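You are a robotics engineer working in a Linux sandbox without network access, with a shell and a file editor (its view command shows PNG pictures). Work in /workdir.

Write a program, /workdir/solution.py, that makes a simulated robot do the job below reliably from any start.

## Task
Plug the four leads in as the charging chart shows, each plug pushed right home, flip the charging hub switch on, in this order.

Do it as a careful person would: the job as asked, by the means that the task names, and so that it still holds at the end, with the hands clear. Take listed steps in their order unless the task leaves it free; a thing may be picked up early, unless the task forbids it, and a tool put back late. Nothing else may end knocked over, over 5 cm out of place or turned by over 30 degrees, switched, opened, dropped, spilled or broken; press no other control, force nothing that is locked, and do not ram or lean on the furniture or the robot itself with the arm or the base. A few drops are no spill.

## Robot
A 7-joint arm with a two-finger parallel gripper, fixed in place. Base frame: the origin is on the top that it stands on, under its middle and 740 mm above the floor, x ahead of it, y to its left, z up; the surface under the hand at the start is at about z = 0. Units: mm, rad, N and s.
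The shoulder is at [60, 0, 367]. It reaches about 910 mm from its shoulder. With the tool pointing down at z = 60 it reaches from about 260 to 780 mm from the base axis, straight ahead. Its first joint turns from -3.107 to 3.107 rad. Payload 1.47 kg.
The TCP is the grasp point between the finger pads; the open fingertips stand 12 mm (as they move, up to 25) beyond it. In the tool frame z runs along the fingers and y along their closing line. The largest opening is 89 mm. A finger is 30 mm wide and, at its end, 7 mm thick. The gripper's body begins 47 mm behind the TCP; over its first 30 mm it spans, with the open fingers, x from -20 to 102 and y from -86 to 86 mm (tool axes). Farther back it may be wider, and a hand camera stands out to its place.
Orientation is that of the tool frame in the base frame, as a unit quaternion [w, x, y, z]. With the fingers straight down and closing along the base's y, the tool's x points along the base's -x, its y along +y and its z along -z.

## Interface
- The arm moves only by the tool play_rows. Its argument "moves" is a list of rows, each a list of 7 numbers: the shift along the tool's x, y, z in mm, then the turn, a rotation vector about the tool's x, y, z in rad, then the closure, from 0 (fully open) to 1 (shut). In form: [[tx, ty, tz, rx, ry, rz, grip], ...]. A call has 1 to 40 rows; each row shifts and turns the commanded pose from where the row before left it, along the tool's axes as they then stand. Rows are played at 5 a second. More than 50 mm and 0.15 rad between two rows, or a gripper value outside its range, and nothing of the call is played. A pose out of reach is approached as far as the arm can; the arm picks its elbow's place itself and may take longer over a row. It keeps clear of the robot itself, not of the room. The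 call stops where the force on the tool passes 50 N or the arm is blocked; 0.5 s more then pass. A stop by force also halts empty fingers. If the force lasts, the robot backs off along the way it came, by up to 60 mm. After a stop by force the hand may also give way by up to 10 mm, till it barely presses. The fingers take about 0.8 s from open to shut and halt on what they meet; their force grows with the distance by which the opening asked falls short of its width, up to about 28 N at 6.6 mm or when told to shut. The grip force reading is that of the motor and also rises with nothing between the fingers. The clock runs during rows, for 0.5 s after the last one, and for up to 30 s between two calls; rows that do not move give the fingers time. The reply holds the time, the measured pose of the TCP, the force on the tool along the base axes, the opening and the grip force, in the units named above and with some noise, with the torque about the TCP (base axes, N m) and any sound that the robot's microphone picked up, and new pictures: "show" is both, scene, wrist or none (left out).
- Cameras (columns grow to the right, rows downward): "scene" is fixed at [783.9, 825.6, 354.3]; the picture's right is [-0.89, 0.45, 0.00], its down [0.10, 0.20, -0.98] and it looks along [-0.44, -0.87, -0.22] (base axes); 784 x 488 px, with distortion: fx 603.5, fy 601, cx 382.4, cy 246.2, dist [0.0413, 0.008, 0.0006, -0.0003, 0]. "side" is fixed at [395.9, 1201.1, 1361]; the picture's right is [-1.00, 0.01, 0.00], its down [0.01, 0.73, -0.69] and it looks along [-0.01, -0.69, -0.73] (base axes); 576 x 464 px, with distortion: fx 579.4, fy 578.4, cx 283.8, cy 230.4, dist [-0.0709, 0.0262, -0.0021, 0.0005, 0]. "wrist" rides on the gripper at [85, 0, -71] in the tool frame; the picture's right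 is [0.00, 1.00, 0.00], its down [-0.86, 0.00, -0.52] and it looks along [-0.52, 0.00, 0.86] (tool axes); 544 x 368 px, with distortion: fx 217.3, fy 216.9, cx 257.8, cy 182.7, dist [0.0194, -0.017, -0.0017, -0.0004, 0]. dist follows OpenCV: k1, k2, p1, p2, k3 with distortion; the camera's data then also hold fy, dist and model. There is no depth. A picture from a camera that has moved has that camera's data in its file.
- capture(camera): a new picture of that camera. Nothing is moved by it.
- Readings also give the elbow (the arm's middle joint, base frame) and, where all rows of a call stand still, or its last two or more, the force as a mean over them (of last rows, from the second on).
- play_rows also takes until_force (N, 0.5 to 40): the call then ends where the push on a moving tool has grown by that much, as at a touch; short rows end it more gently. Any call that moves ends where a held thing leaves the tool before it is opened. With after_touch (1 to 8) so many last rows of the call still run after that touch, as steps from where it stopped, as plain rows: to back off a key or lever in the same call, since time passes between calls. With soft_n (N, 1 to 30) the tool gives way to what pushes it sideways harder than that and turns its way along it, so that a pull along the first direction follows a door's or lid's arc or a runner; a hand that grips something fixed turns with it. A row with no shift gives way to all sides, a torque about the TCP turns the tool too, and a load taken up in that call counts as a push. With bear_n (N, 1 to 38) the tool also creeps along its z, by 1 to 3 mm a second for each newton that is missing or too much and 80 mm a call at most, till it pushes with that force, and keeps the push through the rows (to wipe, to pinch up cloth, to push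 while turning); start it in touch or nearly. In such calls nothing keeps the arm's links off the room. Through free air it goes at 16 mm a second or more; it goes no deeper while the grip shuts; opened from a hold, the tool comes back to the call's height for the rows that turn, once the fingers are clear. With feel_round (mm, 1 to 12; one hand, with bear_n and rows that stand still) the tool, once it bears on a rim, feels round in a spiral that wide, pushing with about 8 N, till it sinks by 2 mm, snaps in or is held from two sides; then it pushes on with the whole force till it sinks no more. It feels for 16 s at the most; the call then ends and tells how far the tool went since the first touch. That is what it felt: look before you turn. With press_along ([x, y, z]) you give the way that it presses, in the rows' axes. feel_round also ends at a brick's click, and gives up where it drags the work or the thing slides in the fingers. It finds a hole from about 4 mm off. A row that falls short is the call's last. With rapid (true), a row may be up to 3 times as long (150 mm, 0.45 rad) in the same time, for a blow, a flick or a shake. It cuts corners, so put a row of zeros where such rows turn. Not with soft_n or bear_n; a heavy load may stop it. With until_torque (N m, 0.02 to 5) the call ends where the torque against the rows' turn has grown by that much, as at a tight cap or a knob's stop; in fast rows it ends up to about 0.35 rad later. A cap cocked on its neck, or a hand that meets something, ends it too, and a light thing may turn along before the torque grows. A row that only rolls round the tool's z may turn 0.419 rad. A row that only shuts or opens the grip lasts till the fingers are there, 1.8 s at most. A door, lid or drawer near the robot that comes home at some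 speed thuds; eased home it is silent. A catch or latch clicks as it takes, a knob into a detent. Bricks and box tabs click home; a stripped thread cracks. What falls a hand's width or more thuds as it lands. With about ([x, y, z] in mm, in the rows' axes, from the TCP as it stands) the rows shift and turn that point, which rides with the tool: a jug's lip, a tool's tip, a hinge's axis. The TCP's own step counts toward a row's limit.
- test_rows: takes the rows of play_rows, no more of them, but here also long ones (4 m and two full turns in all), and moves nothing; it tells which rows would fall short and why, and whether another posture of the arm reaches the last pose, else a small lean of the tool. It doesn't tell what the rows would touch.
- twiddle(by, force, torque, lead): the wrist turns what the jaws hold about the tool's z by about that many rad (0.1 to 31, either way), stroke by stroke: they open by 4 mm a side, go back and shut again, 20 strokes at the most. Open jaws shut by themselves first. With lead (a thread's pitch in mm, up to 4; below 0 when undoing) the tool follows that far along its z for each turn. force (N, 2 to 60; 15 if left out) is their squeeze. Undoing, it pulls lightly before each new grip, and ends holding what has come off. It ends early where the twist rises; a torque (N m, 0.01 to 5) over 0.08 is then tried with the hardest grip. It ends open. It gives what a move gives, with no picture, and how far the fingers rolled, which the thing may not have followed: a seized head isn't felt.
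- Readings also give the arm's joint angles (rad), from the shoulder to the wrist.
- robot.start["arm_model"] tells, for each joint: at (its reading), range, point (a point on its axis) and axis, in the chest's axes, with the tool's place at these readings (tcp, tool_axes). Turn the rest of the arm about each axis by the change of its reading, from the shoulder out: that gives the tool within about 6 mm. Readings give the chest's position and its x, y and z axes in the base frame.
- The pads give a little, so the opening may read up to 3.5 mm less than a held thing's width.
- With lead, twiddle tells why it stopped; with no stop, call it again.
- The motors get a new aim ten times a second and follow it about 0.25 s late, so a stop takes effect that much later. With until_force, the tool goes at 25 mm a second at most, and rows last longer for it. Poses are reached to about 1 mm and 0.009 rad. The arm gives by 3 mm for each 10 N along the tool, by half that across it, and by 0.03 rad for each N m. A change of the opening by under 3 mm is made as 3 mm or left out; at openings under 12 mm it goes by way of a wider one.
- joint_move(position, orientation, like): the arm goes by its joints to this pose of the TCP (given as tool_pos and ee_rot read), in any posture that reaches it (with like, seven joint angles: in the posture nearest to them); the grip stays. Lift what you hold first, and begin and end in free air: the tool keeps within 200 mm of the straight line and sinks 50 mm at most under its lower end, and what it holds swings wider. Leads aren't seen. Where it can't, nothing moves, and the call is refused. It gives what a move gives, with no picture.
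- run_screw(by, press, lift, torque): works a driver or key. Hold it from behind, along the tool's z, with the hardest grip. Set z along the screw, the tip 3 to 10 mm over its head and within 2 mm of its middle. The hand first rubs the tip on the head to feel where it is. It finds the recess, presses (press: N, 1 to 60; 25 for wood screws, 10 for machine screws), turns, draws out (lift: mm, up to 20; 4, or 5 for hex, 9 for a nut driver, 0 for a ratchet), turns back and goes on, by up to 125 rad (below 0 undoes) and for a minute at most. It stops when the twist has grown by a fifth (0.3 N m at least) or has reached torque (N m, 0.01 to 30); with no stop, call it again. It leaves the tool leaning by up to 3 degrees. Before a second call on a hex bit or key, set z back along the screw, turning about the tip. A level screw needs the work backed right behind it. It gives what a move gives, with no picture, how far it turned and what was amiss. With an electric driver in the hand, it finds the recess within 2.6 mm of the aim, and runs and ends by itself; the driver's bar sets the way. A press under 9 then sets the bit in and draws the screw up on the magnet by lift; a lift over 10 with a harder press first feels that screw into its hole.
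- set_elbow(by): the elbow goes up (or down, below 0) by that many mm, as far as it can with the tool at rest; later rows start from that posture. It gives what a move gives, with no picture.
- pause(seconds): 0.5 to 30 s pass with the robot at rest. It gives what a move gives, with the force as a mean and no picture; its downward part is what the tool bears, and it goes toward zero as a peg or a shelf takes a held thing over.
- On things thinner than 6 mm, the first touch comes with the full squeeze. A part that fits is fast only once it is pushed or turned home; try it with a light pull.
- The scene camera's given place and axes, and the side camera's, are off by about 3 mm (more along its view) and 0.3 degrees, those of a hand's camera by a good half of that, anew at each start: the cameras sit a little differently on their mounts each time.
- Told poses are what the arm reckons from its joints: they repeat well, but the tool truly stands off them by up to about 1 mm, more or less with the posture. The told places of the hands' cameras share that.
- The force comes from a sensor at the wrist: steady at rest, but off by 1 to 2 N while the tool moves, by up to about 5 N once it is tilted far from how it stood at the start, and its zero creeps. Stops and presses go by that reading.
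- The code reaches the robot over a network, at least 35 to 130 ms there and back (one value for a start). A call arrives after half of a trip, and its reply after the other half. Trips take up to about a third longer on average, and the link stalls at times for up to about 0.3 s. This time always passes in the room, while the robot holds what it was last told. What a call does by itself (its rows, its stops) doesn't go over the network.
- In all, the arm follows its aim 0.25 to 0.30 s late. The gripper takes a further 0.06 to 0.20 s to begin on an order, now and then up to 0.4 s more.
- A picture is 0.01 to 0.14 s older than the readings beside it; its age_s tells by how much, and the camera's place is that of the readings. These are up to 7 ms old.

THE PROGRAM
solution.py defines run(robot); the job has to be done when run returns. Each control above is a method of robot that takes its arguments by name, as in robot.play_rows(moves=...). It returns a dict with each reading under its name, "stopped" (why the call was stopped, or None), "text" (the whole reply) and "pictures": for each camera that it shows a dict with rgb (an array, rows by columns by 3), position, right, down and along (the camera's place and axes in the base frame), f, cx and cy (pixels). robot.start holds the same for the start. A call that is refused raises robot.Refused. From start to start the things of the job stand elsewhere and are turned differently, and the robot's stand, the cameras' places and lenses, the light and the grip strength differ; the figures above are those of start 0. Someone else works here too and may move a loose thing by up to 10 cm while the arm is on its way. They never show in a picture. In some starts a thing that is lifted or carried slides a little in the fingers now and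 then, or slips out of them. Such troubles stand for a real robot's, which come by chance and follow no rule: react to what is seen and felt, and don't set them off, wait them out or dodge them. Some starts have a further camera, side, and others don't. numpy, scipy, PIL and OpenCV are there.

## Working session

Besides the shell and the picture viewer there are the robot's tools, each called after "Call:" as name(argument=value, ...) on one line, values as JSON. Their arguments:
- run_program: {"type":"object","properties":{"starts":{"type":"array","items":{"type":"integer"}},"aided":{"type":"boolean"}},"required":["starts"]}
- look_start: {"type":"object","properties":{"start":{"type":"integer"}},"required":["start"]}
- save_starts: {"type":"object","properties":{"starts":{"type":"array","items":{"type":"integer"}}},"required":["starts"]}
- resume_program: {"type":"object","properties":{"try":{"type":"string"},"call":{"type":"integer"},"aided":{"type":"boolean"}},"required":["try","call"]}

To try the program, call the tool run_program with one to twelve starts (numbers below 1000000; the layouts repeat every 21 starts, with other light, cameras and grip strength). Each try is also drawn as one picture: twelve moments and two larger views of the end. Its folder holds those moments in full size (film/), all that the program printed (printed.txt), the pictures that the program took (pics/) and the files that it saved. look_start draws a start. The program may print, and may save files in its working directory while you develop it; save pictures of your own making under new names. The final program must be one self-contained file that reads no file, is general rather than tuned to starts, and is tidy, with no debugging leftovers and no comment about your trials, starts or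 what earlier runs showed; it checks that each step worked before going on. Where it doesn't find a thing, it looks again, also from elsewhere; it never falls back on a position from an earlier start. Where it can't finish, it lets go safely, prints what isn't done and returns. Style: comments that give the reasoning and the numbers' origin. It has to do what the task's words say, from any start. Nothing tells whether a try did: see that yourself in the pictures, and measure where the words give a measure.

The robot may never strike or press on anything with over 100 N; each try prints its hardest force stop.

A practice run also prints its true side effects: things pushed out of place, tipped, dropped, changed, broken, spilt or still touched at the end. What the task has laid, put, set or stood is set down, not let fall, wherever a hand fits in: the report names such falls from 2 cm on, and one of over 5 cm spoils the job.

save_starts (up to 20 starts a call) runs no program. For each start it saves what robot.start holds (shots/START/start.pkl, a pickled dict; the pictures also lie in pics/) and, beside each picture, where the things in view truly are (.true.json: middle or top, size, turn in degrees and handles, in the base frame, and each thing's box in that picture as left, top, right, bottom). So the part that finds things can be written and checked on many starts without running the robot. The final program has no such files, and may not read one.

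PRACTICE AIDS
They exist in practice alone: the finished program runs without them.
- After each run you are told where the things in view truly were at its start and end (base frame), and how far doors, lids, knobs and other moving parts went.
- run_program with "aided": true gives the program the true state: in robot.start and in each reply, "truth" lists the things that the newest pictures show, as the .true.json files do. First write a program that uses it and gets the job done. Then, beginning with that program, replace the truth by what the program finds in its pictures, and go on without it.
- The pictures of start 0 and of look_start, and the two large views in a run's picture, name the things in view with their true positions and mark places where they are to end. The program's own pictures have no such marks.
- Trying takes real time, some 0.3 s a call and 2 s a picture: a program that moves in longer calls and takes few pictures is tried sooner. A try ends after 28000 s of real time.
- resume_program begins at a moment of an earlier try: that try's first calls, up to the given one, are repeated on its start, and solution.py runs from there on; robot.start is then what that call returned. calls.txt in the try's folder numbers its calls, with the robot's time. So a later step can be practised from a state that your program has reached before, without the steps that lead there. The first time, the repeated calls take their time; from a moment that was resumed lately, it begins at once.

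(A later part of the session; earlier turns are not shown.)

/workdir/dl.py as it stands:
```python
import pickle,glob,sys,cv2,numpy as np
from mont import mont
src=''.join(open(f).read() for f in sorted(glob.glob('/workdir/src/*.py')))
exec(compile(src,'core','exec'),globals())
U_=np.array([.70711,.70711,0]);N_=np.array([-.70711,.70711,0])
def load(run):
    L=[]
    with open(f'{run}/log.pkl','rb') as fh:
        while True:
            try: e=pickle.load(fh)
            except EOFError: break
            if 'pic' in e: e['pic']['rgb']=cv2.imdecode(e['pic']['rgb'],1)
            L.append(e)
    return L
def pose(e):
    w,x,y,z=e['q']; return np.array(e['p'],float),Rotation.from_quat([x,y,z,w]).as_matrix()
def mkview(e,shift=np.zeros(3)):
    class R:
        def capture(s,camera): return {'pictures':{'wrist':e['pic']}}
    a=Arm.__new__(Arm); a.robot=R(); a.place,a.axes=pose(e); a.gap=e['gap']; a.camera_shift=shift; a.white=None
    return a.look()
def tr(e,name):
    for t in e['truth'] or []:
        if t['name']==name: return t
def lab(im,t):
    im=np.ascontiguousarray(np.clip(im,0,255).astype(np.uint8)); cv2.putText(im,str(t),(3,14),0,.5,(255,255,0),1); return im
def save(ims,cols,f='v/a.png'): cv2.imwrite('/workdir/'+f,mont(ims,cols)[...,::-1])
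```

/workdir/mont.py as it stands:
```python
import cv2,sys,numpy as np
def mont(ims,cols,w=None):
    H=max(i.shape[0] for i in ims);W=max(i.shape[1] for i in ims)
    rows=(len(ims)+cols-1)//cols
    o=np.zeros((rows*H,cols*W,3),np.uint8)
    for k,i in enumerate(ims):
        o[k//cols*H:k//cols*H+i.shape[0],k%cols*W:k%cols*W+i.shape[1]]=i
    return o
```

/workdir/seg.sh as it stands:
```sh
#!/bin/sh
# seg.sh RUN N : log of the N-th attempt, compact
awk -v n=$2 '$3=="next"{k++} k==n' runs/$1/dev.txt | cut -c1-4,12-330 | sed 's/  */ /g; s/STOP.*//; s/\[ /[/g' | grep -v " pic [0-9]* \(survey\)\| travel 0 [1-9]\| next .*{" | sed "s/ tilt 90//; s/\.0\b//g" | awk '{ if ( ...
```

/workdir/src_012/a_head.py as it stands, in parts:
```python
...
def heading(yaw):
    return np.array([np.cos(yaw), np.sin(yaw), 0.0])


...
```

```bash
cd /workdir && cat > /dev/null; grep -n "true'" dev_job.py | cut -c1-500; for n in 2 3 18 24 25; do echo "-- $n"; sh seg.sh 017_start16 $n | cut -c1-900; done
```

```text
23:            if t: A=s.arm.axes@h.axes; s.log('true',(np.array(t['centre'])-h.front(s.arm))@A+[{'wide':15.5,'narrow':17,'round':15}[h.shape.name],0,0],90-t['tilt'])
-- 2
#12 | top <teal round [82. 199.] yaw -98 mis 0.21 | err [-56.5 -225.1 -0.4] z [0, 12]> #13 | top <teal round [160. -7.] yaw -47 mis 0.13 | err [-2.4 -0.7 -0.4] z [0, 12]> #14 | top <teal round [82. 199.] yaw -98 mis 0.22 | err [-57. -224.7 -0.4] z [0, 12]> | TROUBLE the plug is not where it was seen 
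-- 3
#16 | top <teal round [82. 199.] yaw -98 mis 0.21 | err [-56.4 -225.4 -0.4] z [0, 12]> #17 | top <teal round [159. -6.] yaw -47 mis 0.13 | err [-3. -1. -0.4] z [0, 12]> #18 | top <teal round [83. 199.] yaw -98 mis 0.23 | err [-56.4 -225.3 -0.4] z [0, 12]> | TROUBLE the plug is not where it was seen 
-- 18
#79 | top <teal round [160. -9.] yaw -46 mis 0.02 | err [0.2 -0.2 -0.3] z [0, 12]> | litter [0 0] | lay out 15.45 4 53.1 | touch [-0.04 0.63 -0.43] [-0.3 -0.7 0.4] | gap 2.8 | lay down [66.6 161.8 0] -0.31 0 #80 
-- 24
#102 | top <teal round [239. 134.] yaw -39 mis 0.02 | err [0.9 -0.6 -1.3] tilt 85 z [-3, 17]> | litter [0 0] | lay out 0 11 21 | touch [0.08 -0.18 -0.42] [-0.2 -0.7 -0.1] | gap 10.8 | lay down [-87.7 -36.6 0] -0.87 0 #103 
-- 25
#105 | top <teal round [147. 100.] yaw -91 mis 0.03 | err [0.6 -1.7 -1.3] tilt 82 z [-3, 18]> | litter [0 0] #106 | hover <teal round [146. 100.] yaw -91 mis 0.01 | err [0.8 -2.1 -1.3] tilt 82 z [-3, 18]> | route 45.82 0.25 10 [0 0 0] | touch [0.81 0.15 -0.7] [-0.7 -0.5 0.7] | gap 10.8 #107 | true [-1.01 -0.28 2.05] 8 | slide [-2 2] 10.8 | route 45.83 0.25 10 [0 0 0] #108 | true [-1.41 -0.23 1.59] 8 | slide [-1 1] 10.8 | seen [0 0 -1] | try 0 0 33.99 30.8[0.07,-0.49,0] 30.8[-1.07,2.19,1.9] 30.5[-1.2,4.9,2.4] 30[-2,6.6,2.4] 29.4[-2.9,9,2.2] 29.4[-1.1,10.3,1.4] 28.9[-2.4,12.7,2.4] 28.8[-1.8,14.6,1.6] 28.4[-1.7,16.8,2.2] 28.3[-0.1,17.9,0.6] 28.2[-2.4,20.4,2.1] | behind 0.25 0.06 #109 51.7[0.28,1.27,0.2] 51.8[0.06,3.32,-0.1] 51.6[-0,6.1,0.3] 51.3[-0,7.6,0.4] 51[-0.4,10,-0.1] 50.7[-0.5,11.5,-0.1] 50.2[-0.5,13.9,0.2] 49.6[-0.9,15.7,-0.1] 45.6[-0.4,14.4,-0.2]heard:snap | finish tooth True #110 
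```

```bash
cd /workdir && for n in 4 5 6 7 8 19 20 23 26 28 29; do echo "-- $n"; sh seg.sh 017_start20 $n | cut -c1-1500; done
```

```text
-- 4
#21 | top <red narrow [-44. 27.] yaw 24 mis 0.04 | err [-0.8 0.8 -0.5] z [0, 9]> | litter [1.45 1.45] | lay out 10.869758 14 27 | touch [0.03 0.14 -0.81] [0.3 0.2 0.2] | gap 14.4 | lay down [36.2 87.8 0] 0.83 0 #22 
-- 5
#24 | top <red narrow [34. 101.] yaw 53 mis 0.02 | err [-1.4 0.4 -0.5] z [0, 9]> | litter [22.6 9.9] #25 | hover <red narrow [33. 100.] yaw 54 mis 0.01 | err [-2.1 0.6 -0.5] z [0, 9]> | lay out 3.32 14 27 | touch [-0.17 -0.13 -0.45] [-0.4 -0.8 0.9] | gap 14 | lay down [49.4 49.6 0] 0.34 0 #26 
-- 6
#28 | top <red narrow [83. 155.] yaw 70 mis 0.02 | err [-0.3 0.1 -0.5] z [0, 9]> | litter [0 0] #29 | hover <red narrow [81. 155.] yaw 70 mis 0.02 | err [-1.8 0.8 -0.5] z [0, 9]> | route -115.33 -0 3 [0 0 0] | touch [-0 -0.09 -0.44] [0 -0.3 0.6] | gap 14 #30 | true [0.5 -0.54 0.36] 0 | slide [-2 -1] 14 | route -115.19 -0 3 [0 0 0] #31 | true [0.12 -0.48 -0.09] 0 | slide [-1 -2] 14 | seen [0.5 0 1.75] | try 0 0 30.06 29.5[-0.36,1.2,0.1] 29[0.6,5,1] 28.2[1.5,8.6,2.3] 27.6[3.4,14.6,3.7] 27.5[3.8,18.7,4.9] 26.5[5.9,22.4,5.7] | behind -0.25 0.06 #32 35.5[-0,0.28,0.2] | finish face False | travel 0 0 | travel 80 0 | travel 110 6 | refused [-0.43 -1.36 0.13 2.85 0.99 0.96 0.06] [0.17 -0.88 0.58 2.76 2.3 -0.61 0.46] it found no way there; nothing moved #33 | check face 3.19 0.86 1.06 | travel 0 0 | travel 80 0 | travel 110 3 | refused [-2.45 1.66 2.47 2.85 0.63 0.47 -1.07] [-1.51 0.63 2.67 2.42 2.01 -1.6 -0.28] it found no way there; nothing moved #34 | check face 4.87 3.77 1.09 | refused [-2.31 1.24 1.74 2.85 1.31 1.44 0.2] [-2.35 1.48 2.16 2.77 2.82 -0.54 0.52] it found no way there; nothing moved #35 | check face 4.56 3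 1.35 
-- 7
#37 | top <red narrow [-296. 65.] yaw -88 mis 0.12 | err [-0.7 -1. 0.5] z [0, 15]> | litter [0.01 0.01] | lay out 3.11 9 26 | travel 80 1 | travel 110 1 | TROUBLE no clear way for the arm 
-- 8
#39 | top <red narrow [-296. 65.] yaw -88 mis 0.13 | err [-0.7 -1. 0.6] z [0, 15]> | litter [0.02 0.02] | lay out 6.13 9 11 | touch [-0.07 0.2 -0.37] [-0.6 -0.2 0.4] | gap 8.8 | no place [-2.39 0.09 2.46 3.07 -1.27 0.49 -0.29] would fall short: row 2, 3 (row 2: joint 3, 5 at its end (1 is at the shoulder); short by 77 mm and 0.768 rad; another posture of the arm reaches the last pose) #40 
-- 19
#78 | top <red narrow [-83. 171.] yaw -80 mis 0.05 | err [0.5 1. -6.2] tilt 79 z [-1, 22]> | litter [47.4 39.1] | lay out 20.44 14 4 | touch [0.28 0.17 -0.5] [0.1 0.1 0.5] | gap 16.4 | draw out | lay down [19.2 -46.2 0] 0.36 -0.7 #79 
-- 20
#81 | top <red narrow [-57. 156.] yaw -57 mis 0.01 | err [-0.7 -0.1 -3.2] z [0, 16]> | litter [0 0] #82 | hover <red narrow [-58. 153.] yaw -56 mis 0.05 | err [1.9 -0. -3.2] z [0, 16]> | lay out 0 14 21 | touch [0.08 0.11 -0.51] [-0.6 -1.1 2.7] | gap 16 | lay down [19.2 -46.2 0] 0.22 0.7 #83 
-- 23
#99 | top <red narrow [-31. 138.] yaw -40 mis 0.12 | err [-0.2 -0.7 -1. ] z [0, 16]> | litter [0.04 0.04] | lay out 3.68 9 21 | touch [0.28 0.39 -0.53] [-0.3 -0.4 0.7] | gap 8.8 | lay down [85 0.1 0] 0.74 -0.7 #100 
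-- 26
#112 | top <red narrow [24. 129.] yaw -59 mis 0.13 | err [34.7 -0.7 -2.2] z [0, 14]> | litter [0 0] #113 | hover <red narrow [23. 126.] yaw -58 mis 0.13 | err [37. -0.9 -2.2] z [0, 14]> | route 13.33 -0 3 [0 0 0] | touch [0.25 0.66 -0.74] [-1.1 -1.1 1.1] | gap 9.2 | lay out 0 14 21 | touch [-0.67 0.52 -0.53] [-0.6 -1 0.8] | gap 9.2 | lay down [-46.2 -19.2 0] -0.15 0.7 #114 
-- 28
#121 | top <red narrow [14. 130.] yaw -97 mis 0.08 | err [33.1 0.3 -4.7] z [0, 14]> | litter [144.2 121.5] | lay out 13.4 9 1 | touch [-0.42 0.06 1.08] [-1 -0.6 1.8] | gap 9.2 | lay down [-46.2 19.1 0] -0.38 -0.7 #122 
-- 29
#124 | top <red narrow [-14. 156.] yaw -108 mis 0.09 | err [33.3 0.3 -6.2] z [0, 14]> | litter [0.42 0.42] | lay out 0.13 9 21 | touch [-0.09 -0.15 -0.55] [-0.2 -0.6 0.7] | gap 9.2 | lay down [-35.4 35.3 0] -0.44 0.7 #125 #126 
```

```bash
cd /workdir && python3 - <<'E'
s=open('dev_job.py').read()
old="90-t['tilt'])"
assert old in s
s=s.replace(old,"90-t['tilt'],'UPSIDE' if not h.shape.round and heading(np.radians(t['yaw']+90))@A[:,0]<0 else '')")
open('dev_job.py','w').write(s)
E
cat sh2.py | head -40; python3 sh2.py 017_20:31,32,33,37 x2 n2; awk '$3=="next"{k++} k==6' runs/017_start20/dev.txt | sed -n 14,32p | cut -c1-200
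```

```text
# usage: sh2.py RUN:idx[,idx] ... [xK] [c] -> montage (c = crop round the fingers)
from dl import *
k=1;crop=False;ims=[];cols=None
for a in sys.argv[1:]:
    if a[0]=='x': k=float(a[1:])
    elif a=='c': crop=True
    elif a[0]=='n': cols=int(a[1:])
for a in sys.argv[1:]:
    if ':' not in a: continue
    r,ii=a.split(':'); L=load(glob.glob(f'runs/{r.replace("_","_start")}')[0]); I=[]
    for t in ii.split(','): I+=[int(t)] if t.lstrip('-').isdigit() else [i for i,e in enumerate(L) if e['tag']==t]
    for i in I:
        im=L[i]['pic']['rgb']; im=im[150:310,198:318] if crop else im
        ims.append(lab(cv2.resize(im,None,fx=k,fy=k,interpolation=cv2.INTER_CUBIC),f"{r} {i} {L[i]['tag']}"))
save(ims,cols or max(1,int(1700/ims[0].shape[1])))
 221  230.2 slide [-2.0 -1.0] 14.0
 226  230.2 route -115.19 -0.0 3 [0.0 0.0 0.0]
 228  249.8 pic 31 ready
 228  249.8 true [0.12 -0.48 -0.09] 0
 228  249.8 slide [-1.0 -2.0] 14.0
 228  249.8 seen [0.5 0.0 1.75]
 231  252.4 try 0 0 30.06
 232  253.9   push 29.5 [-0.36 1.2 0.1] [-0.7 -0.2] 
 233  254.7   push 29.0 [0.6 5.0 1.0] [-0.91 -0.2] 
 234  255.5   push 28.2 [1.5 8.6 2.3] [-0.91 0.0] 
 235  256.2   push 27.6 [3.4 14.6 3.7] [-1.19 0.2] 
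 236  257.0   push 27.5 [3.8 18.7 4.9] [-1.26 0.3] 
 237  257.8   push 26.5 [5.9 22.4 5.7] [-1.19 0.3] 
 243  260.2 behind -0.25 0.06
 247  264.6 pic 32 behind
 248  267.7   push 35.5 [-0.0 0.28 0.2] [0.53 0.0] 
 250  269.2 finish face False
 253  272.8 travel 0 0
 254  274.3 travel 80 0
```

View /workdir/v/a.png

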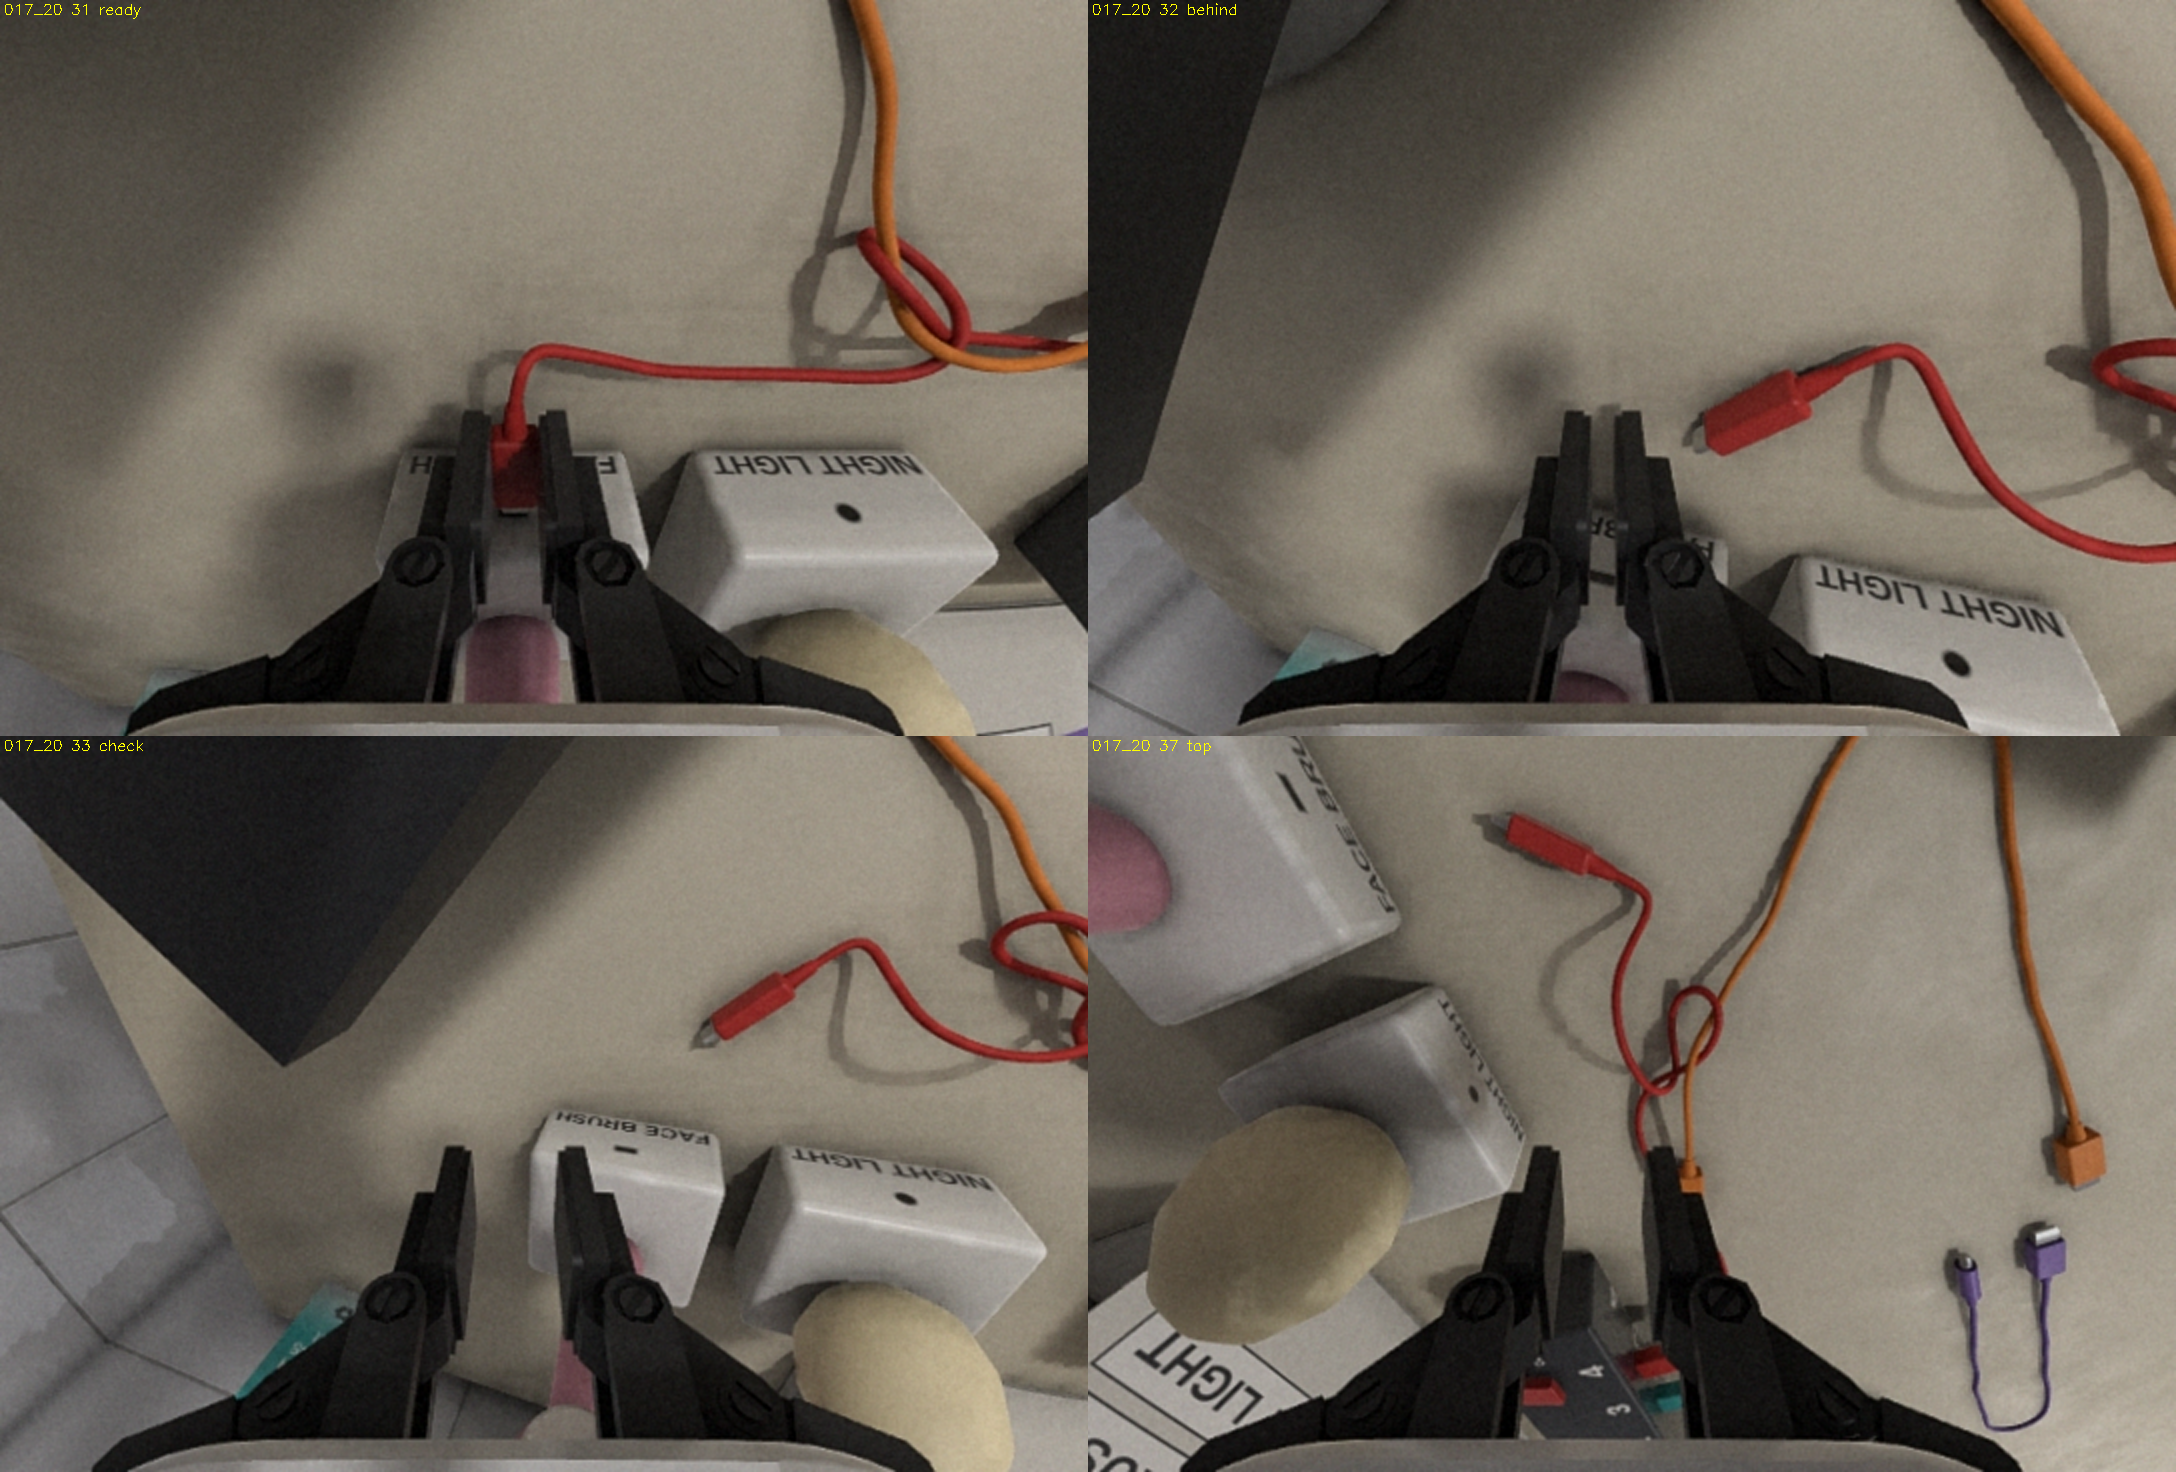

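```bash
cd /workdir && cat > st1.py <<'E'
import glob,re,sys,numpy as np
rows=[]
for d in sorted(sum([glob.glob(f'runs/{r}_*') for r in sys.argv[1:]],[])):
    L=open(d+'/dev.txt').read().splitlines(); cur=None; name=None; seen=None; true=None
    for i,l in enumerate(L):
        w=l.split()
        if len(w)<3: continue
        if w[2]=='next': name=w[3]
        if w[2]=='seen': seen=' '.join(w[3:])
        if w[2]=='true': true=' '.join(w[3:])
        if w[2]=='try':
            z=float(w[5]); P=[]; j=i+1
            while L[j].split()[2]=='push':
                x=L[j].split(); f=re.findall(r'-?[\d.]+',L[j].split('[')[1]); P.append((z-float(x[3]),float(f[1]),float(f[0]),float(f[2]),'snap' in L[j])); j+=1
            nxt=L[j].split()[2]
            res='retry' if nxt=='try' else 'SNAP' if P[-1][4] else nxt
            if res not in('retry','SNAP'):
                for k in range(j,min(j+40,len(L))):
                    if L[k].split()[2]=='finish': res='B'+L[k].split()[4]; break
            rows.append((name,f"{d[5:8]}_{d[14:]:2s} {name:5s} {w[3]},{w[4]} {res:6s} seen {seen} true {true} | "+' '.join(f'{a:.1f}:{b:.0f}' for a,b,*_ in P[:7])+f" side {P[-1][2]:.0f},{P[-1][3]:.0f}"))
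for n,r in sorted(rows,key=lambda r:r[0]):
    if n in ('face','baby'): print(r)
E
python3 st1.py 012 015 017
```

```text
012_1  baby  0,0 SNAP   seen [0.0 0.0 -0.75] true [-0.82 -0.83 -1.11] 0 | 0.5:1 0.5:1 0.5:6 0.7:10 0.8:11 2.8:12 2.9:14 side 0,-1
012_19 baby  0,0 SNAP   seen [-0.25 0.0 -1.75] true [0.78 0.52 -0.11] -4 | -0.9:0 -0.9:2 0.6:5 1.0:7 1.4:9 1.8:11 4.5:11 side 0,-0
012_5  baby  0,0 SNAP   seen [0.5 -0.0 -1.0] true [0.5 0.48 -1.1] 0 | -1.8:0 -0.6:2 0.0:4 0.7:6 1.9:7 2.4:9 4.6:9 side 1,0
012_7  baby  0,0 retry  seen [0.25 -0.0 -1.75] true [1.35 0.11 -0.98] 0 | -2.6:-1 -2.6:1 -1.8:4 -1.7:6 -1.6:9 -1.2:10 -1.0:13 side -2,2
012_7  baby  0,2.2 retry  seen [0.25 -0.0 -1.75] true [1.35 0.11 -0.98] 0 | -2.1:-0 -2.0:3 -1.1:4 -1.0:7 -0.9:10 -0.8:11 side -1,1
012_7  baby  0,-2.2 retry  seen [0.25 -0.0 -1.75] true [1.35 0.11 -0.98] 0 | -1.9:0 -1.8:3 -1.8:6 -1.7:8 -1.5:11 side -2,2
012_7  baby  -2.5,0 retry  seen [0.25 -0.0 -1.75] true [1.35 0.11 -0.98] 0 | -1.9:1 -1.8:3 -1.8:6 -1.7:9 -1.6:12 side -3,2
012_7  baby  2.5,0 retry  seen [0.25 -0.0 -1.75] true [1.35 0.11 -0.98] 0 | -2.0:1 -1.7:3 -1.6:6 -1.6:9 -1.4:10 -1.3:13 side -2,1
012_7  baby  0,4.4 retry  seen [0.25 -0.0 -1.75] true [1.35 0.11 -0.98] 0 | -2.0:1 -1.6:4 -1.5:6 -1.4:8 -1.6:12 side -3,2
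012_7  baby  0,-4.4 retry  seen [0.25 -0.0 -1.75] true [1.35 0.11 -0.98] 0 | -1.7:1 -1.6:3 -1.6:6 -1.5:8 -1.3:12 side -2,2
012_7  baby  -2.5,2.5 SNAP   seen [0.25 -0.0 -1.75] true [1.35 0.11 -0.98] 0 | -1.0:-1 -1.0:2 -0.5:6 -0.3:8 0.2:10 0.8:11 1.4:13 side -0,0
015_16 baby  0,0 retry  seen [0.5 -0.0 -0.25] true [1.34 -0.84 -0.69] 0 | 0.4:0 0.3:3 0.3:6 0.8:8 0.8:10 0.9:13 side -3,3
015_16 baby  0,2 retry  seen [0.5 -0.0 -0.25] true [1.34 -0.84 -0.69] 0 | 0.5:-1 0.6:3 0.6:4 1.0:7 1.4:9 1.5:12 side -4,2
015_16 baby  0,-2 retry  seen [0.5 -0.0 -0.25] true [1.34 -0.84 -0.69] 0 | -0.2:0 0.0:3 0.0:6 0.1:8 0.2:10 0.5:14 side -2,1
015_16 baby  -1.8,1 SNAP   seen [0.5 -0.0 -0.25] true [1.34 -0.84 -0.69] 0 | -0.2:1 -0.1:3 0.1:6 0.7:8 1.4:9 2.7:11 2.9:13 side -1,1
015_20 baby  0,0 SNAP   seen [-0.25 0.0 -0.75] true [1.23 0.31 -0.7] 0 | 0.4:1 0.2:2 0.4:5 1.1:7 1.7:9 2.2:10 5.5:10 side -0,-1
015_5  baby  0,0 SNAP   seen [1.0 0.0 -1.25] true [0.2 -0.05 0.08] 0 | 0.1:0 0.2:3 0.3:5 0.3:8 2.0:8 2.6:9 5.9:9 side -0,-0
015_6  baby  0,0 retry  seen [-0.25 -0.0 -0.75] true [-0.51 -0.08 0.05] 0 | 0.6:1 0.7:3 0.7:6 0.9:9 1.1:11 1.3:13 side -4,2
015_6  baby  0,2 SNAP   seen [-0.25 -0.0 -0.75] true [-0.51 -0.08 0.05] 0 | 0.3:0 0.6:3 1.3:5 1.7:7 1.8:10 2.2:13 3.0:15 side 2,-1
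017_16 baby  0,0 retry  seen [0.25 -0.0 -0.75] true [1.13 -0.13 0.49] 0 | 0.3:0 0.4:3 0.4:5 1.0:8 1.1:10 1.9:12 side -2,1
017_16 baby  0,2 SNAP   seen [0.25 -0.0 -0.75] true [1.13 -0.13 0.49] 0 | -0.1:0 -0.0:3 0.5:6 0.9:7 1.5:9 2.0:12 2.1:14 side -1,0
017_20 baby  0,0 SNAP   seen [-0.5 0.0 -0.75] true [0.75 -0.06 -0.77] 1 | -1.7:0 -0.9:2 0.2:4 0.7:6 1.9:7 2.3:10 3.1:11 side 0,0
017_5  baby  0,0 SNAP   seen [0.5 -0.0 -1.0] true [0.83 0.58 -0.63] 0 | -1.5:-0 -0.8:2 0.4:4 0.9:6 1.7:6 2.2:9 5.7:8 side -1,0
017_6  baby  0,0 retry  seen [-0.25 0.0 -0.5] true [0.4 -0.29 -0.36] 0 | 1.5:1 1.6:4 1.7:7 1.7:10 1.9:12 side -2,2
017_6  baby  0,2 SNAP   seen [-0.25 0.0 -0.5] true [0.4 -0.29 -0.36] 0 | 0.6:0 0.7:3 1.7:5 1.8:8 2.3:10 2.5:12 3.3:14 side -2,1
012_1  face  0,0 SNAP   seen [0.0 0.0 0.25] true [-0.65 0.62 -0.44] 0 | 0.0:-0 1.9:2 3.0:5 4.2:8 5.4:10 7.3:9 side -1,1
012_19 face  0,0 BTrue  seen [1.25 0.0 -2.0] true [0.69 0.2 0.28] 0 | -2.5:3 -1.5:6 0.2:7 0.7:4 2.0:9 2.1:15 2.3:17 side -0,4
012_5  face  0,0 BFalse seen [0.5 0.0 -1.25] true [-0.8 0.32 -0.0] 0 | -1.0:1 -0.2:1 1.7:4 2.5:9 3.8:8 5.4:8 5.9:12 side -0,2
012_7  face  0,0 SNAP   seen [0.0 0.0 -1.75] true [-0.3 0.87 -1.1] 0 | -1.2:0 -0.3:3 0.4:6 1.2:8 2.5:9 5.7:9 side -2,2
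015_16 face  0,0 SNAP   seen [0.0 0.0 -0.5] true [-1.06 0.02 -0.4] 0 | 0.3:-1 0.9:2 2.2:4 3.0:9 4.8:9 7.3:9 side -1,-1
015_5  face  0,0 BFalse seen [0.75 0.0 -1.75] true [-0.19 0.27 -1.71] 0 | -3.2:-0 -2.3:0 -0.8:3 0.2:7 1.2:7 2.9:9 3.5:12 side -0,1
017_16 face  0,0 SNAP   seen [-0.75 -0.0 -0.25] true [0.16 -0.13 -1.53] 1 | -0.0:-3 1.6:4 2.2:3 2.6:7 3.6:10 6.3:9 side 1,2
017_20 face  0,0 BFalse seen [0.5 0.0 1.75] true [0.12 -0.48 -0.09] 0 | 0.6:1 1.1:5 1.9:9 2.5:15 2.6:19 3.6:22 side 6,6
017_5  face  0,0 SNAP   seen [0.5 -0.0 -1.75] true [-0.67 -0.52 0.01] 0 | -2.7:0 -1.6:4 -0.2:4 0.9:8 1.6:7 3.2:9 4.4:13 side 1,2
017_6  face  0,0 BTrue  seen [0.0 0.0 -1.0] true [1.08 -0.33 0.4] 0 | -1.2:-1 -1.1:2 0.4:6 0.6:11 0.6:15 0.8:18 2.8:20 side -3,6
```

```bash
cd /workdir && sed -i "s/    if n in ('face','baby'): print(r)/    if n not in ('face','baby') and ('SNAP' not in r): print(r.split(' seen')[0],r.split('|')[1])/" st1.py && sed -i 's/for a,b,\*_ in P\[:7\]/for a,b,*_ in P[::2]/' st1.py && python3 st1.py 012 015 017; python3 - <<'E'
import glob,re
for d in sorted(glob.glob('runs/01[257]_*')):
    L=open(d+'/dev.txt').read().splitlines(); o=[]
    for i,l in enumerate(L):
        w=l.split()
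        if len(w)>3 and w[2]=='next': name=w[3]
        if len(w)>3 and w[2]=='push' and 'snap' in l:
            fs=[float(re.findall(r'-?[\d.]+',x.split('[')[1])[1]) for x in L[i-2:i+1] if ' push ' in x]
            o.append(f"{name}:{max(fs):.0f}")
    print(d[5:],' '.join(sorted(o)))
E
```

```text
012_5  night 0,0 BTrue   1.5:1 2.0:6 3.5:11 4.8:16 side 1,1
015_16 night 0,0 BTrue   3.0:0 3.0:8 4.2:12 6.4:17 side -0,3
015_5  night 0,0 BTrue   0.9:0 1.2:7 2.8:11 3.8:16 side 1,1
017_16 night 0,0 BTrue   4.9:-0 5.4:7 7.1:12 8.2:18 side -2,6
017_5  night 0,0 BFalse  0.7:-0 2.4:6 4.3:11 5.6:16 side 2,4
012_5  port2 0,0 BTrue   1.3:-0 1.6:5 2.3:10 3.5:13 5.0:18 side -1,-0
012_7  port2 0,0 BFalse  -1.5:0 0.4:6 1.6:11 3.2:15 4.6:18 side -2,2
015_5  port2 0,0 retry   0.9:0 1.3:6 2.1:10 side -2,2
017_16 port2 0,0 BTrue   2.0:0 2.7:6 4.0:10 5.6:15 6.0:21 side -3,4
012_7  port3 0,0 BFalse  0.2:-1 0.4:7 2.4:10 4.9:13 5.5:19 side -1,2
012_7  port4 0,0 BTrue   -0.7:-0 1.0:5 2.0:10 4.2:13 4.8:20 side -2,2
017_16 tooth 0,0 BTrue   3.2:-0 3.5:5 4.6:9 5.1:13 5.6:17 5.8:20 side -2,2
012_start1 baby:15 face:10 night:18 port1:19 port2:10 port3:16 port4:11 tooth:13
012_start19 baby:12 face:37 night:16 port1:13 port2:9 port3:16 port4:16 tooth:16
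012_start5 baby:9 night:21 port1:12 port2:40 port4:11 tooth:13
012_start7 baby:18 face:9 night:11 port1:15 port2:1 port3:37 port4:25 tooth:14
015_start16 baby:17 face:9 night:22 port2:16 port3:16 port4:16
015_start20 baby:10 night:9 port1:18 port2:13 port3:12 port4:12 tooth:12
015_start5 baby:9 night:26 port1:12 port2:17 port4:11 tooth:13
015_start6 baby:17 night:12 port1:17 port3:14 port4:10 tooth:16
017_start16 baby:15 face:10 night:24 port1:11 port2:28 port3:15 port4:18 tooth:16
017_start20 baby:11 night:9 port1:18 port2:12 port3:12 port4:11 tooth:13
017_start5 baby:9 face:16 night:23 port1:14 port2:17 port3:18 port4:11 tooth:12
017_start6 baby:17 face:17 night:12 port1:17 port2:18 port3:13 port4:11 tooth:16
```

```bash
cd /workdir && sh seg.sh 017_start6 2 | cut -c1-700;  for n in 10 11 12 13 14 21 22 24 25; do echo "-- $n"; sh seg.sh 017_start20 $n | cut -c1-640; done; sh seg.sh 017_start5 6 | cut -c300-1500
```

```text
#11 | top <teal round [90. 19.] yaw -81 mis 0.03 | err [0.9 0.2 -0.4] z [0, 11]> | litter [0 0] #12 | hover <teal round [90. 19.] yaw -81 mis 0.04 | err [1.1 0.4 -0.4] z [0, 11]> | route 36.01 0.45 10 [-0 70 0] | touch [0.36 -0.03 -0.43] [-0.1 0.1 0.4] | gap 10.8 #13 | true [-0.34 0.26 -1.09] 0 | slide [-1 -7] 10.8 #14 | true [-1.07 0.54 -1.18] 0 | slide [-2 -10] 10.8 #15 | lay down [-175.4 73.1 0] -0.83 0 #16 | TROUBLE the plug has slipped 
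-- 10
#47 | top <orange narrow [-123. 65.] yaw 33 mis 0.04 | err [-1.3 1.1 -2.2] tilt 81 z [-1, 15]> | litter [149.9 149.9] | lay out 26.04368 4 100.66 | touch [0.05 0.23 -0.6] [0.2 -0.6 0.2] | gap 2.4 | lay down [161.6 67.2 0] -1.3 0 #48 
-- 11
#50 | top <orange narrow [-101. 144.] yaw -75 mis 0.02 | err [-0.2 -0.3 -2.2] tilt 83 z [-1, 14]> | litter [136.8 126.8] | lay out 14.57 14 6 | touch [-0.01 0.2 -0.42] [0 -0.1 0.3] | gap 14 | lay down [-49.4 -49.6 0] -0.1 0 #51 
-- 12
| travel 80 1 | travel 110 1 #53 | top <orange narrow [-149. 93.] yaw -79 mis 0.04 | err [0.3 -0.3 -3.2] tilt 79 z [-1, 16]> | litter [55.9 48.4] | lay out 2.7 14 12 | touch [-0.16 0.31 -0.81] [0 -0.1 0.5] | gap 14 | lay down [130 0.2 0] 1.36 0 #54 
-- 13
#56 | top <orange narrow [-38. 92.] yaw 8 mis 0.10 | err [-0.9 0.4 -3.2] tilt 82 z [-1, 17]> | litter [73.8 45] | lay out 32 4 124.9 | touch [0.02 0.76 -0.8] [-0.2 -0.9 -0.1] | gap 2.4 | lay down [217.3 -89.6 0] -1.5 0 #57 
-- 14
#59 | top <orange narrow [35. 135.] yaw -107 mis 0.04 | err [0.4 0. -0.2] tilt 88 z [0, 11]> | litter [142.4 142.4] | lay out 34.95 4 159.08 | touch [0.19 -0.28 -0.5] [-0.7 -0.7 0.6] | gap 2.8 | draw out | lay down [-41.5 -17.3 0] -0.17 0 #60 
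-- 21
#85 | top <orange narrow [22. 140.] yaw -48 mis 0.05 | err [-0.1 -0.4 -3.2] tilt 77 z [-1, 18]> | litter [0.9 0.19] #86 | hover <orange narrow [22. 139.] yaw -47 mis 0.04 | err [0.5 -0.4 -3.2] tilt 77 z [-1, 18]> | route 2.07 0 10 [0 0 0] | touch [0.03 0.77 -0.58] [-0.3 -0.6 0.8] | gap 14 #87 | true [-1.33 -0.57 3.17] 13 | slide [-2 4] 14 #88 | true [-1.7 -0.24 3.07] 13 | slide [-2 4] 14 #89 | lay down [46.2 19.2 0] 0.41 0 #90 | TROUBLE the plug has slipped 
-- 22
#92 | top <orange narrow [67. 161.] yaw -14 mis 0.09 | err [-0.8 -0.1 -5.2] tilt 74 z [-2, 22]> | litter [6.7 6.7] #93 | hover <orange narrow [68. 160.] yaw -14 mis 0.07 | err [0.8 0.3 -5.2] tilt 74 z [-2, 22]> | route -31.45 0 10 [0 0 0] | touch [0.09 -0.2 -0.8] [-0.3 -0.6 0.7] | gap 14 #94 | true [0.2 -0.1 4.4] 16 | slide [-2 8] 14 #95 | true [0 0.2 4.2] 16 | slide [-3 6] 14 #96 | lay down [35.3 35.4 0] 0.41 0 #97 | TROUBLE the plug has slipped 
-- 24
#102 | top <orange narrow [84. 165.] yaw -8 mis 0.08 | err [-1.1 -0.5 -0.2] tilt 89 z [0, 10]> | litter [3.03 3.03] | lay out 3.03 14 21 | touch [0.32 0.01 -0.75] [-0.3 -0.4 0.7] | gap 14 | lay down [67.3 -67.1 0] 0.16 0 #103 
-- 25
#105 | top <orange narrow [152. 96.] yaw 7 mis 0.08 | err [-0.5 -0.7 -4.2] tilt 75 z [-2, 19]> | litter [4.4 4.4] #106 | hover <orange narrow [152. 97.] yaw 8 mis 0.06 | err [-0.7 0.6 -4.2] tilt 75 z [-2, 19]> | route -52.6 0 10 [0 0 0] | touch [0.96 0.06 -0.68] [-0.6 -0.5 0.4] | gap 14 #107 | true [0.6 0.4 4.1] 15 | slide [-1 8] 14 #108 | true [-0.1 -0 4.5] 15 | slide [-2 8] 14 #109 | lay down [46.2 19.2 0] 0.28 0 #110 | TROUBLE the plug has slipped 
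de [0 -3] 10.8 | route 10.53 -0 10 [0 0 0] #34 | true [-1.01 0.39 -0.32] 0 | slide [-1 -3] 10.8 | seen [-0.5 0 -1.25] | try 0 0 34.92 34.2[0.42,-0.43,-3.6] 33.5[0.08,2.76,0] 32.5[0.3,5.7,1.9] 31.5[-0.1,8.6,2.8] 30.6[1.2,11,3] 30[1.5,14.1,3.4] 29.3[2.2,16.1,3.1] 28.7[1.5,19,4.3] | behind -0 0.06 #35 51.5[0,0.85,-0.1] 51.3[-0.27,3.96,0.9] 51.2[0.2,7.4,1.3] 50.8[1.4,11.2,0.8] 50.6[0.9,15.3,-0.8] 50.2[1,18.5,1.4] 50.1[1.6,21.6,-0.2] 50[1,24.5,0.5] 49.9[1,27.6,0.7] 49.7[0.9,30.5,1.3] 49.4[0.8,33.2,1.3] 49.2[0.7,36.6,2.3] 47[-0.2,37.7,1.9] 46.9[-0.6,40.7,5] 46.7[-0.9,45.2,2.9] | finish night False #36 | check night 2.68 -0.01 0.03 | behind -0 0.06 #37 49[-0.14,0.99,0] 48.9[-0.27,3.96,0.5] 48.7[1,7.9,0.2] 48.3[1.3,11.3,0.1] 48.2[1,15.7,0.5] 48[0.9,18.7,0.4] 47.9[0.7,21.7,0.7] 46.5[0.4,22.8,0.6]heard:snap | finish night True 
```

```bash
cd /workdir && python3 sh2.py 017_20:84,98,111,123 x1.6 n2
```

```text
(no output)
```

View /workdir/v/a.png

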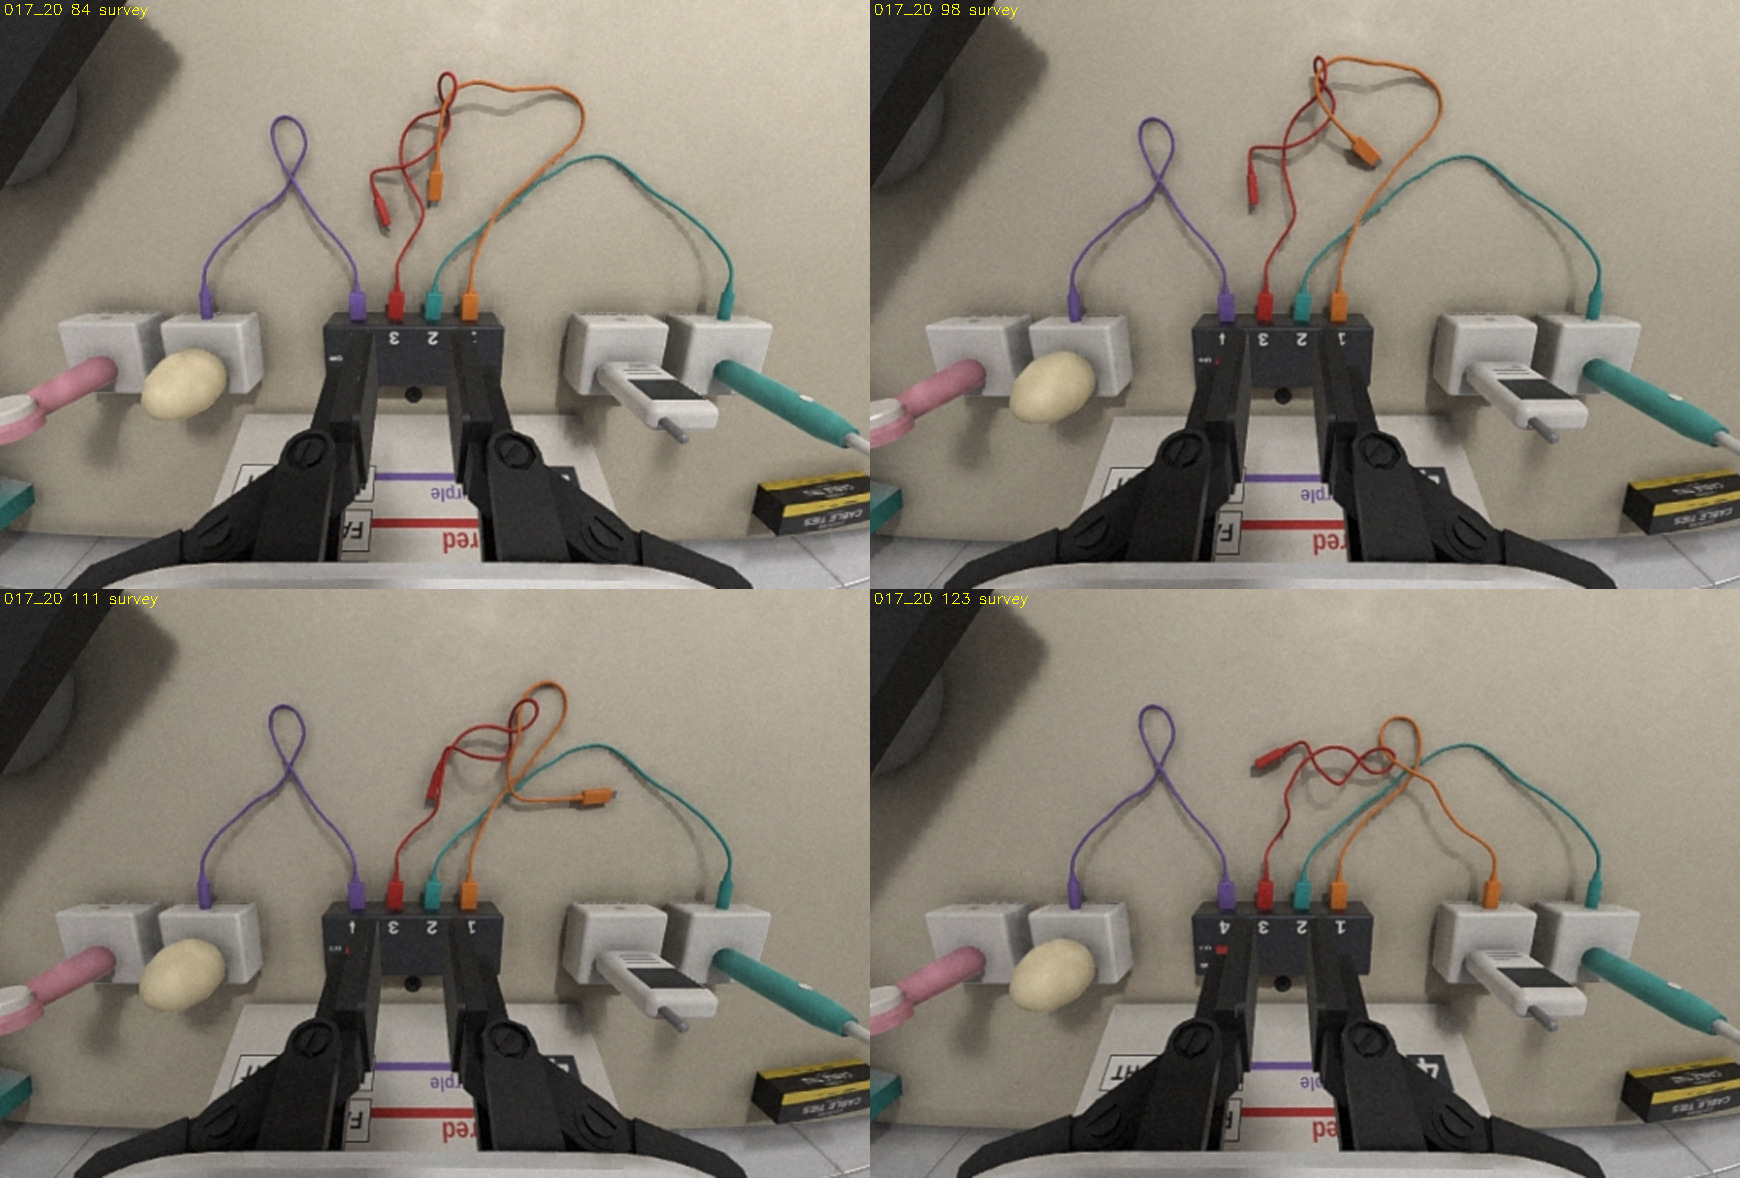

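```bash
cd /workdir && grep -n "pic" runs/017_start20/dev.txt | awk '$5=="survey"{printf "%s ",$4}' | cut -c1-80; python3 - <<'E'
from dl import *
L=load('runs/017_start20'); I=[i for i,e in enumerate(L) if e['tag']=='survey'][2:8]
save([lab(cv2.resize(L[i]['pic']['rgb'][0:230,60:460],None,fx=1.4,fy=1.4,interpolation=cv2.INTER_CUBIC),str(i)) for i in I],3)
E
```

```text
(no output)
```

View /workdir/v/a.png

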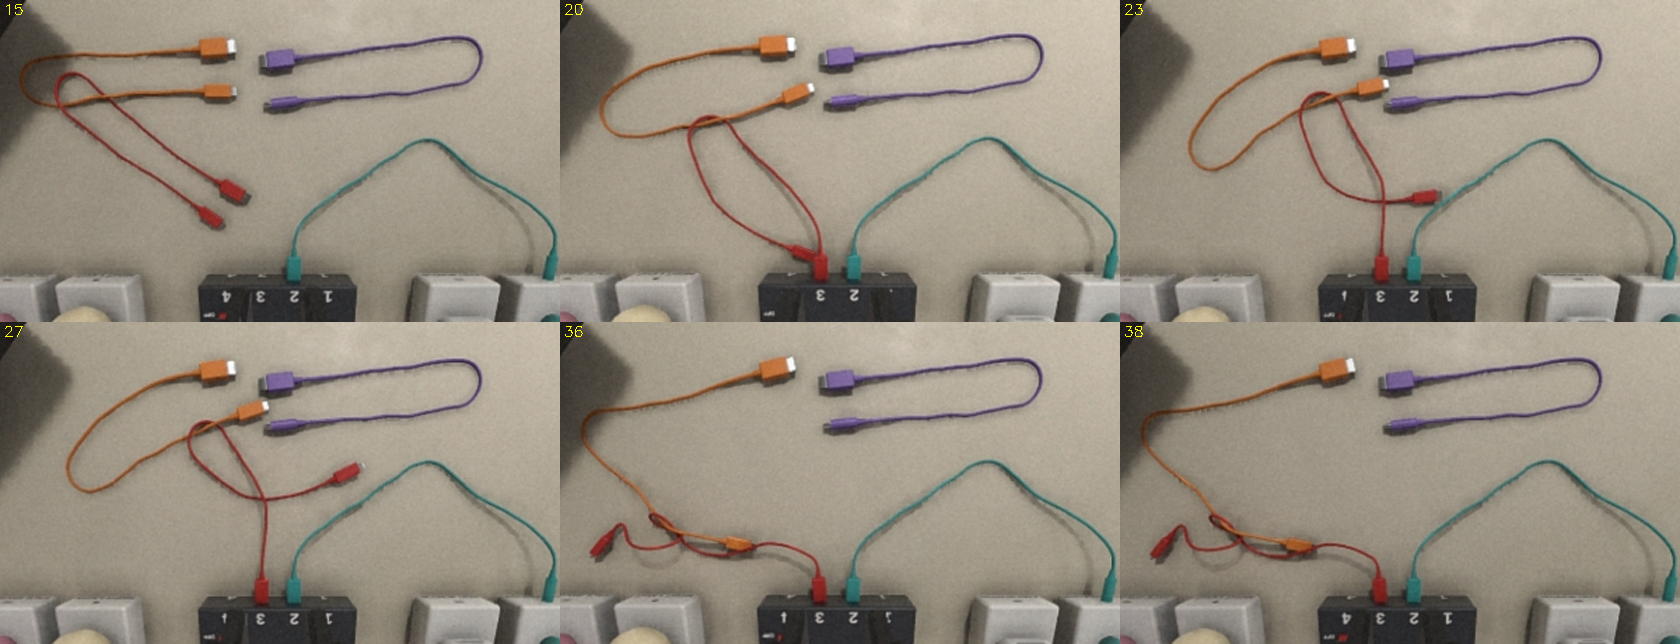

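```bash
cd /workdir && python3 sh2.py 017_6:13,14 017_20:87,94,107 017_16:107 c x2.3 n6; cat dl.py; grep -h -B1 " slide " runs/01[0257]_*/dev.txt | grep -v "^--" | paste - - | awk '{print $4,$5,$6,"tilt",$7,"|",$11,$12,$13}' | awk '{t=$5<0?-$5:$5; if (t>5) print}' | sort | uniq | head -40
```

```text
import pickle,glob,sys,cv2,numpy as np
from mont import mont
src=''.join(open(f).read() for f in sorted(glob.glob('/workdir/src/*.py')))
exec(compile(src,'core','exec'),globals())
U_=np.array([.70711,.70711,0]);N_=np.array([-.70711,.70711,0])
def load(run):
    L=[]
    with open(f'{run}/log.pkl','rb') as fh:
        while True:
            try: e=pickle.load(fh)
            except EOFError: break
            if 'pic' in e: e['pic']['rgb']=cv2.imdecode(e['pic']['rgb'],1)
            L.append(e)
    return L
def pose(e):
    w,x,y,z=e['q']; return np.array(e['p'],float),Rotation.from_quat([x,y,z,w]).as_matrix()
def mkview(e,shift=np.zeros(3)):
    class R:
        def capture(s,camera): return {'pictures':{'wrist':e['pic']}}
    a=Arm.__new__(Arm); a.robot=R(); a.place,a.axes=pose(e); a.gap=e['gap']; a.camera_shift=shift; a.white=None
    return a.look()
def tr(e,name):
    for t in e['truth'] or []:
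        if t['name']==name: return t
def lab(im,t):
    im=np.ascontiguousarray(np.clip(im,0,255).astype(np.uint8)); cv2.putText(im,str(t),(3,14),0,.5,(255,255,0),1); return im
def save(ims,cols,f='v/a.png'): cv2.imwrite('/workdir/'+f,mont(ims,cols)[...,::-1])
[-0.1 -0.0 4.5] tilt 15 | [-2.0 8.0] 14.0
[-0.98 -0.22 1.22] tilt 9 | [-2.0 2.0] 10.8
[-1.01 -0.28 2.05] tilt 8 | [-2.0 2.0] 10.8
[-1.33 -0.57 3.17] tilt 13 | [-2.0 4.0] 14.0
[-1.41 -0.23 1.59] tilt 8 | [-1.0 1.0] 10.8
[-1.61 0.01 0.76] tilt 10 | [-3.0 0.0] 10.8
[-1.7 -0.24 3.07] tilt 13 | [-2.0 4.0] 14.0
[0.0 0.2 4.2] tilt 16 | [-3.0 6.0] 14.0
[0.2 -0.1 4.4] tilt 16 | [-2.0 8.0] 14.0
[0.6 0.4 4.1] tilt 15 | [-1.0 8.0] 14.0
```

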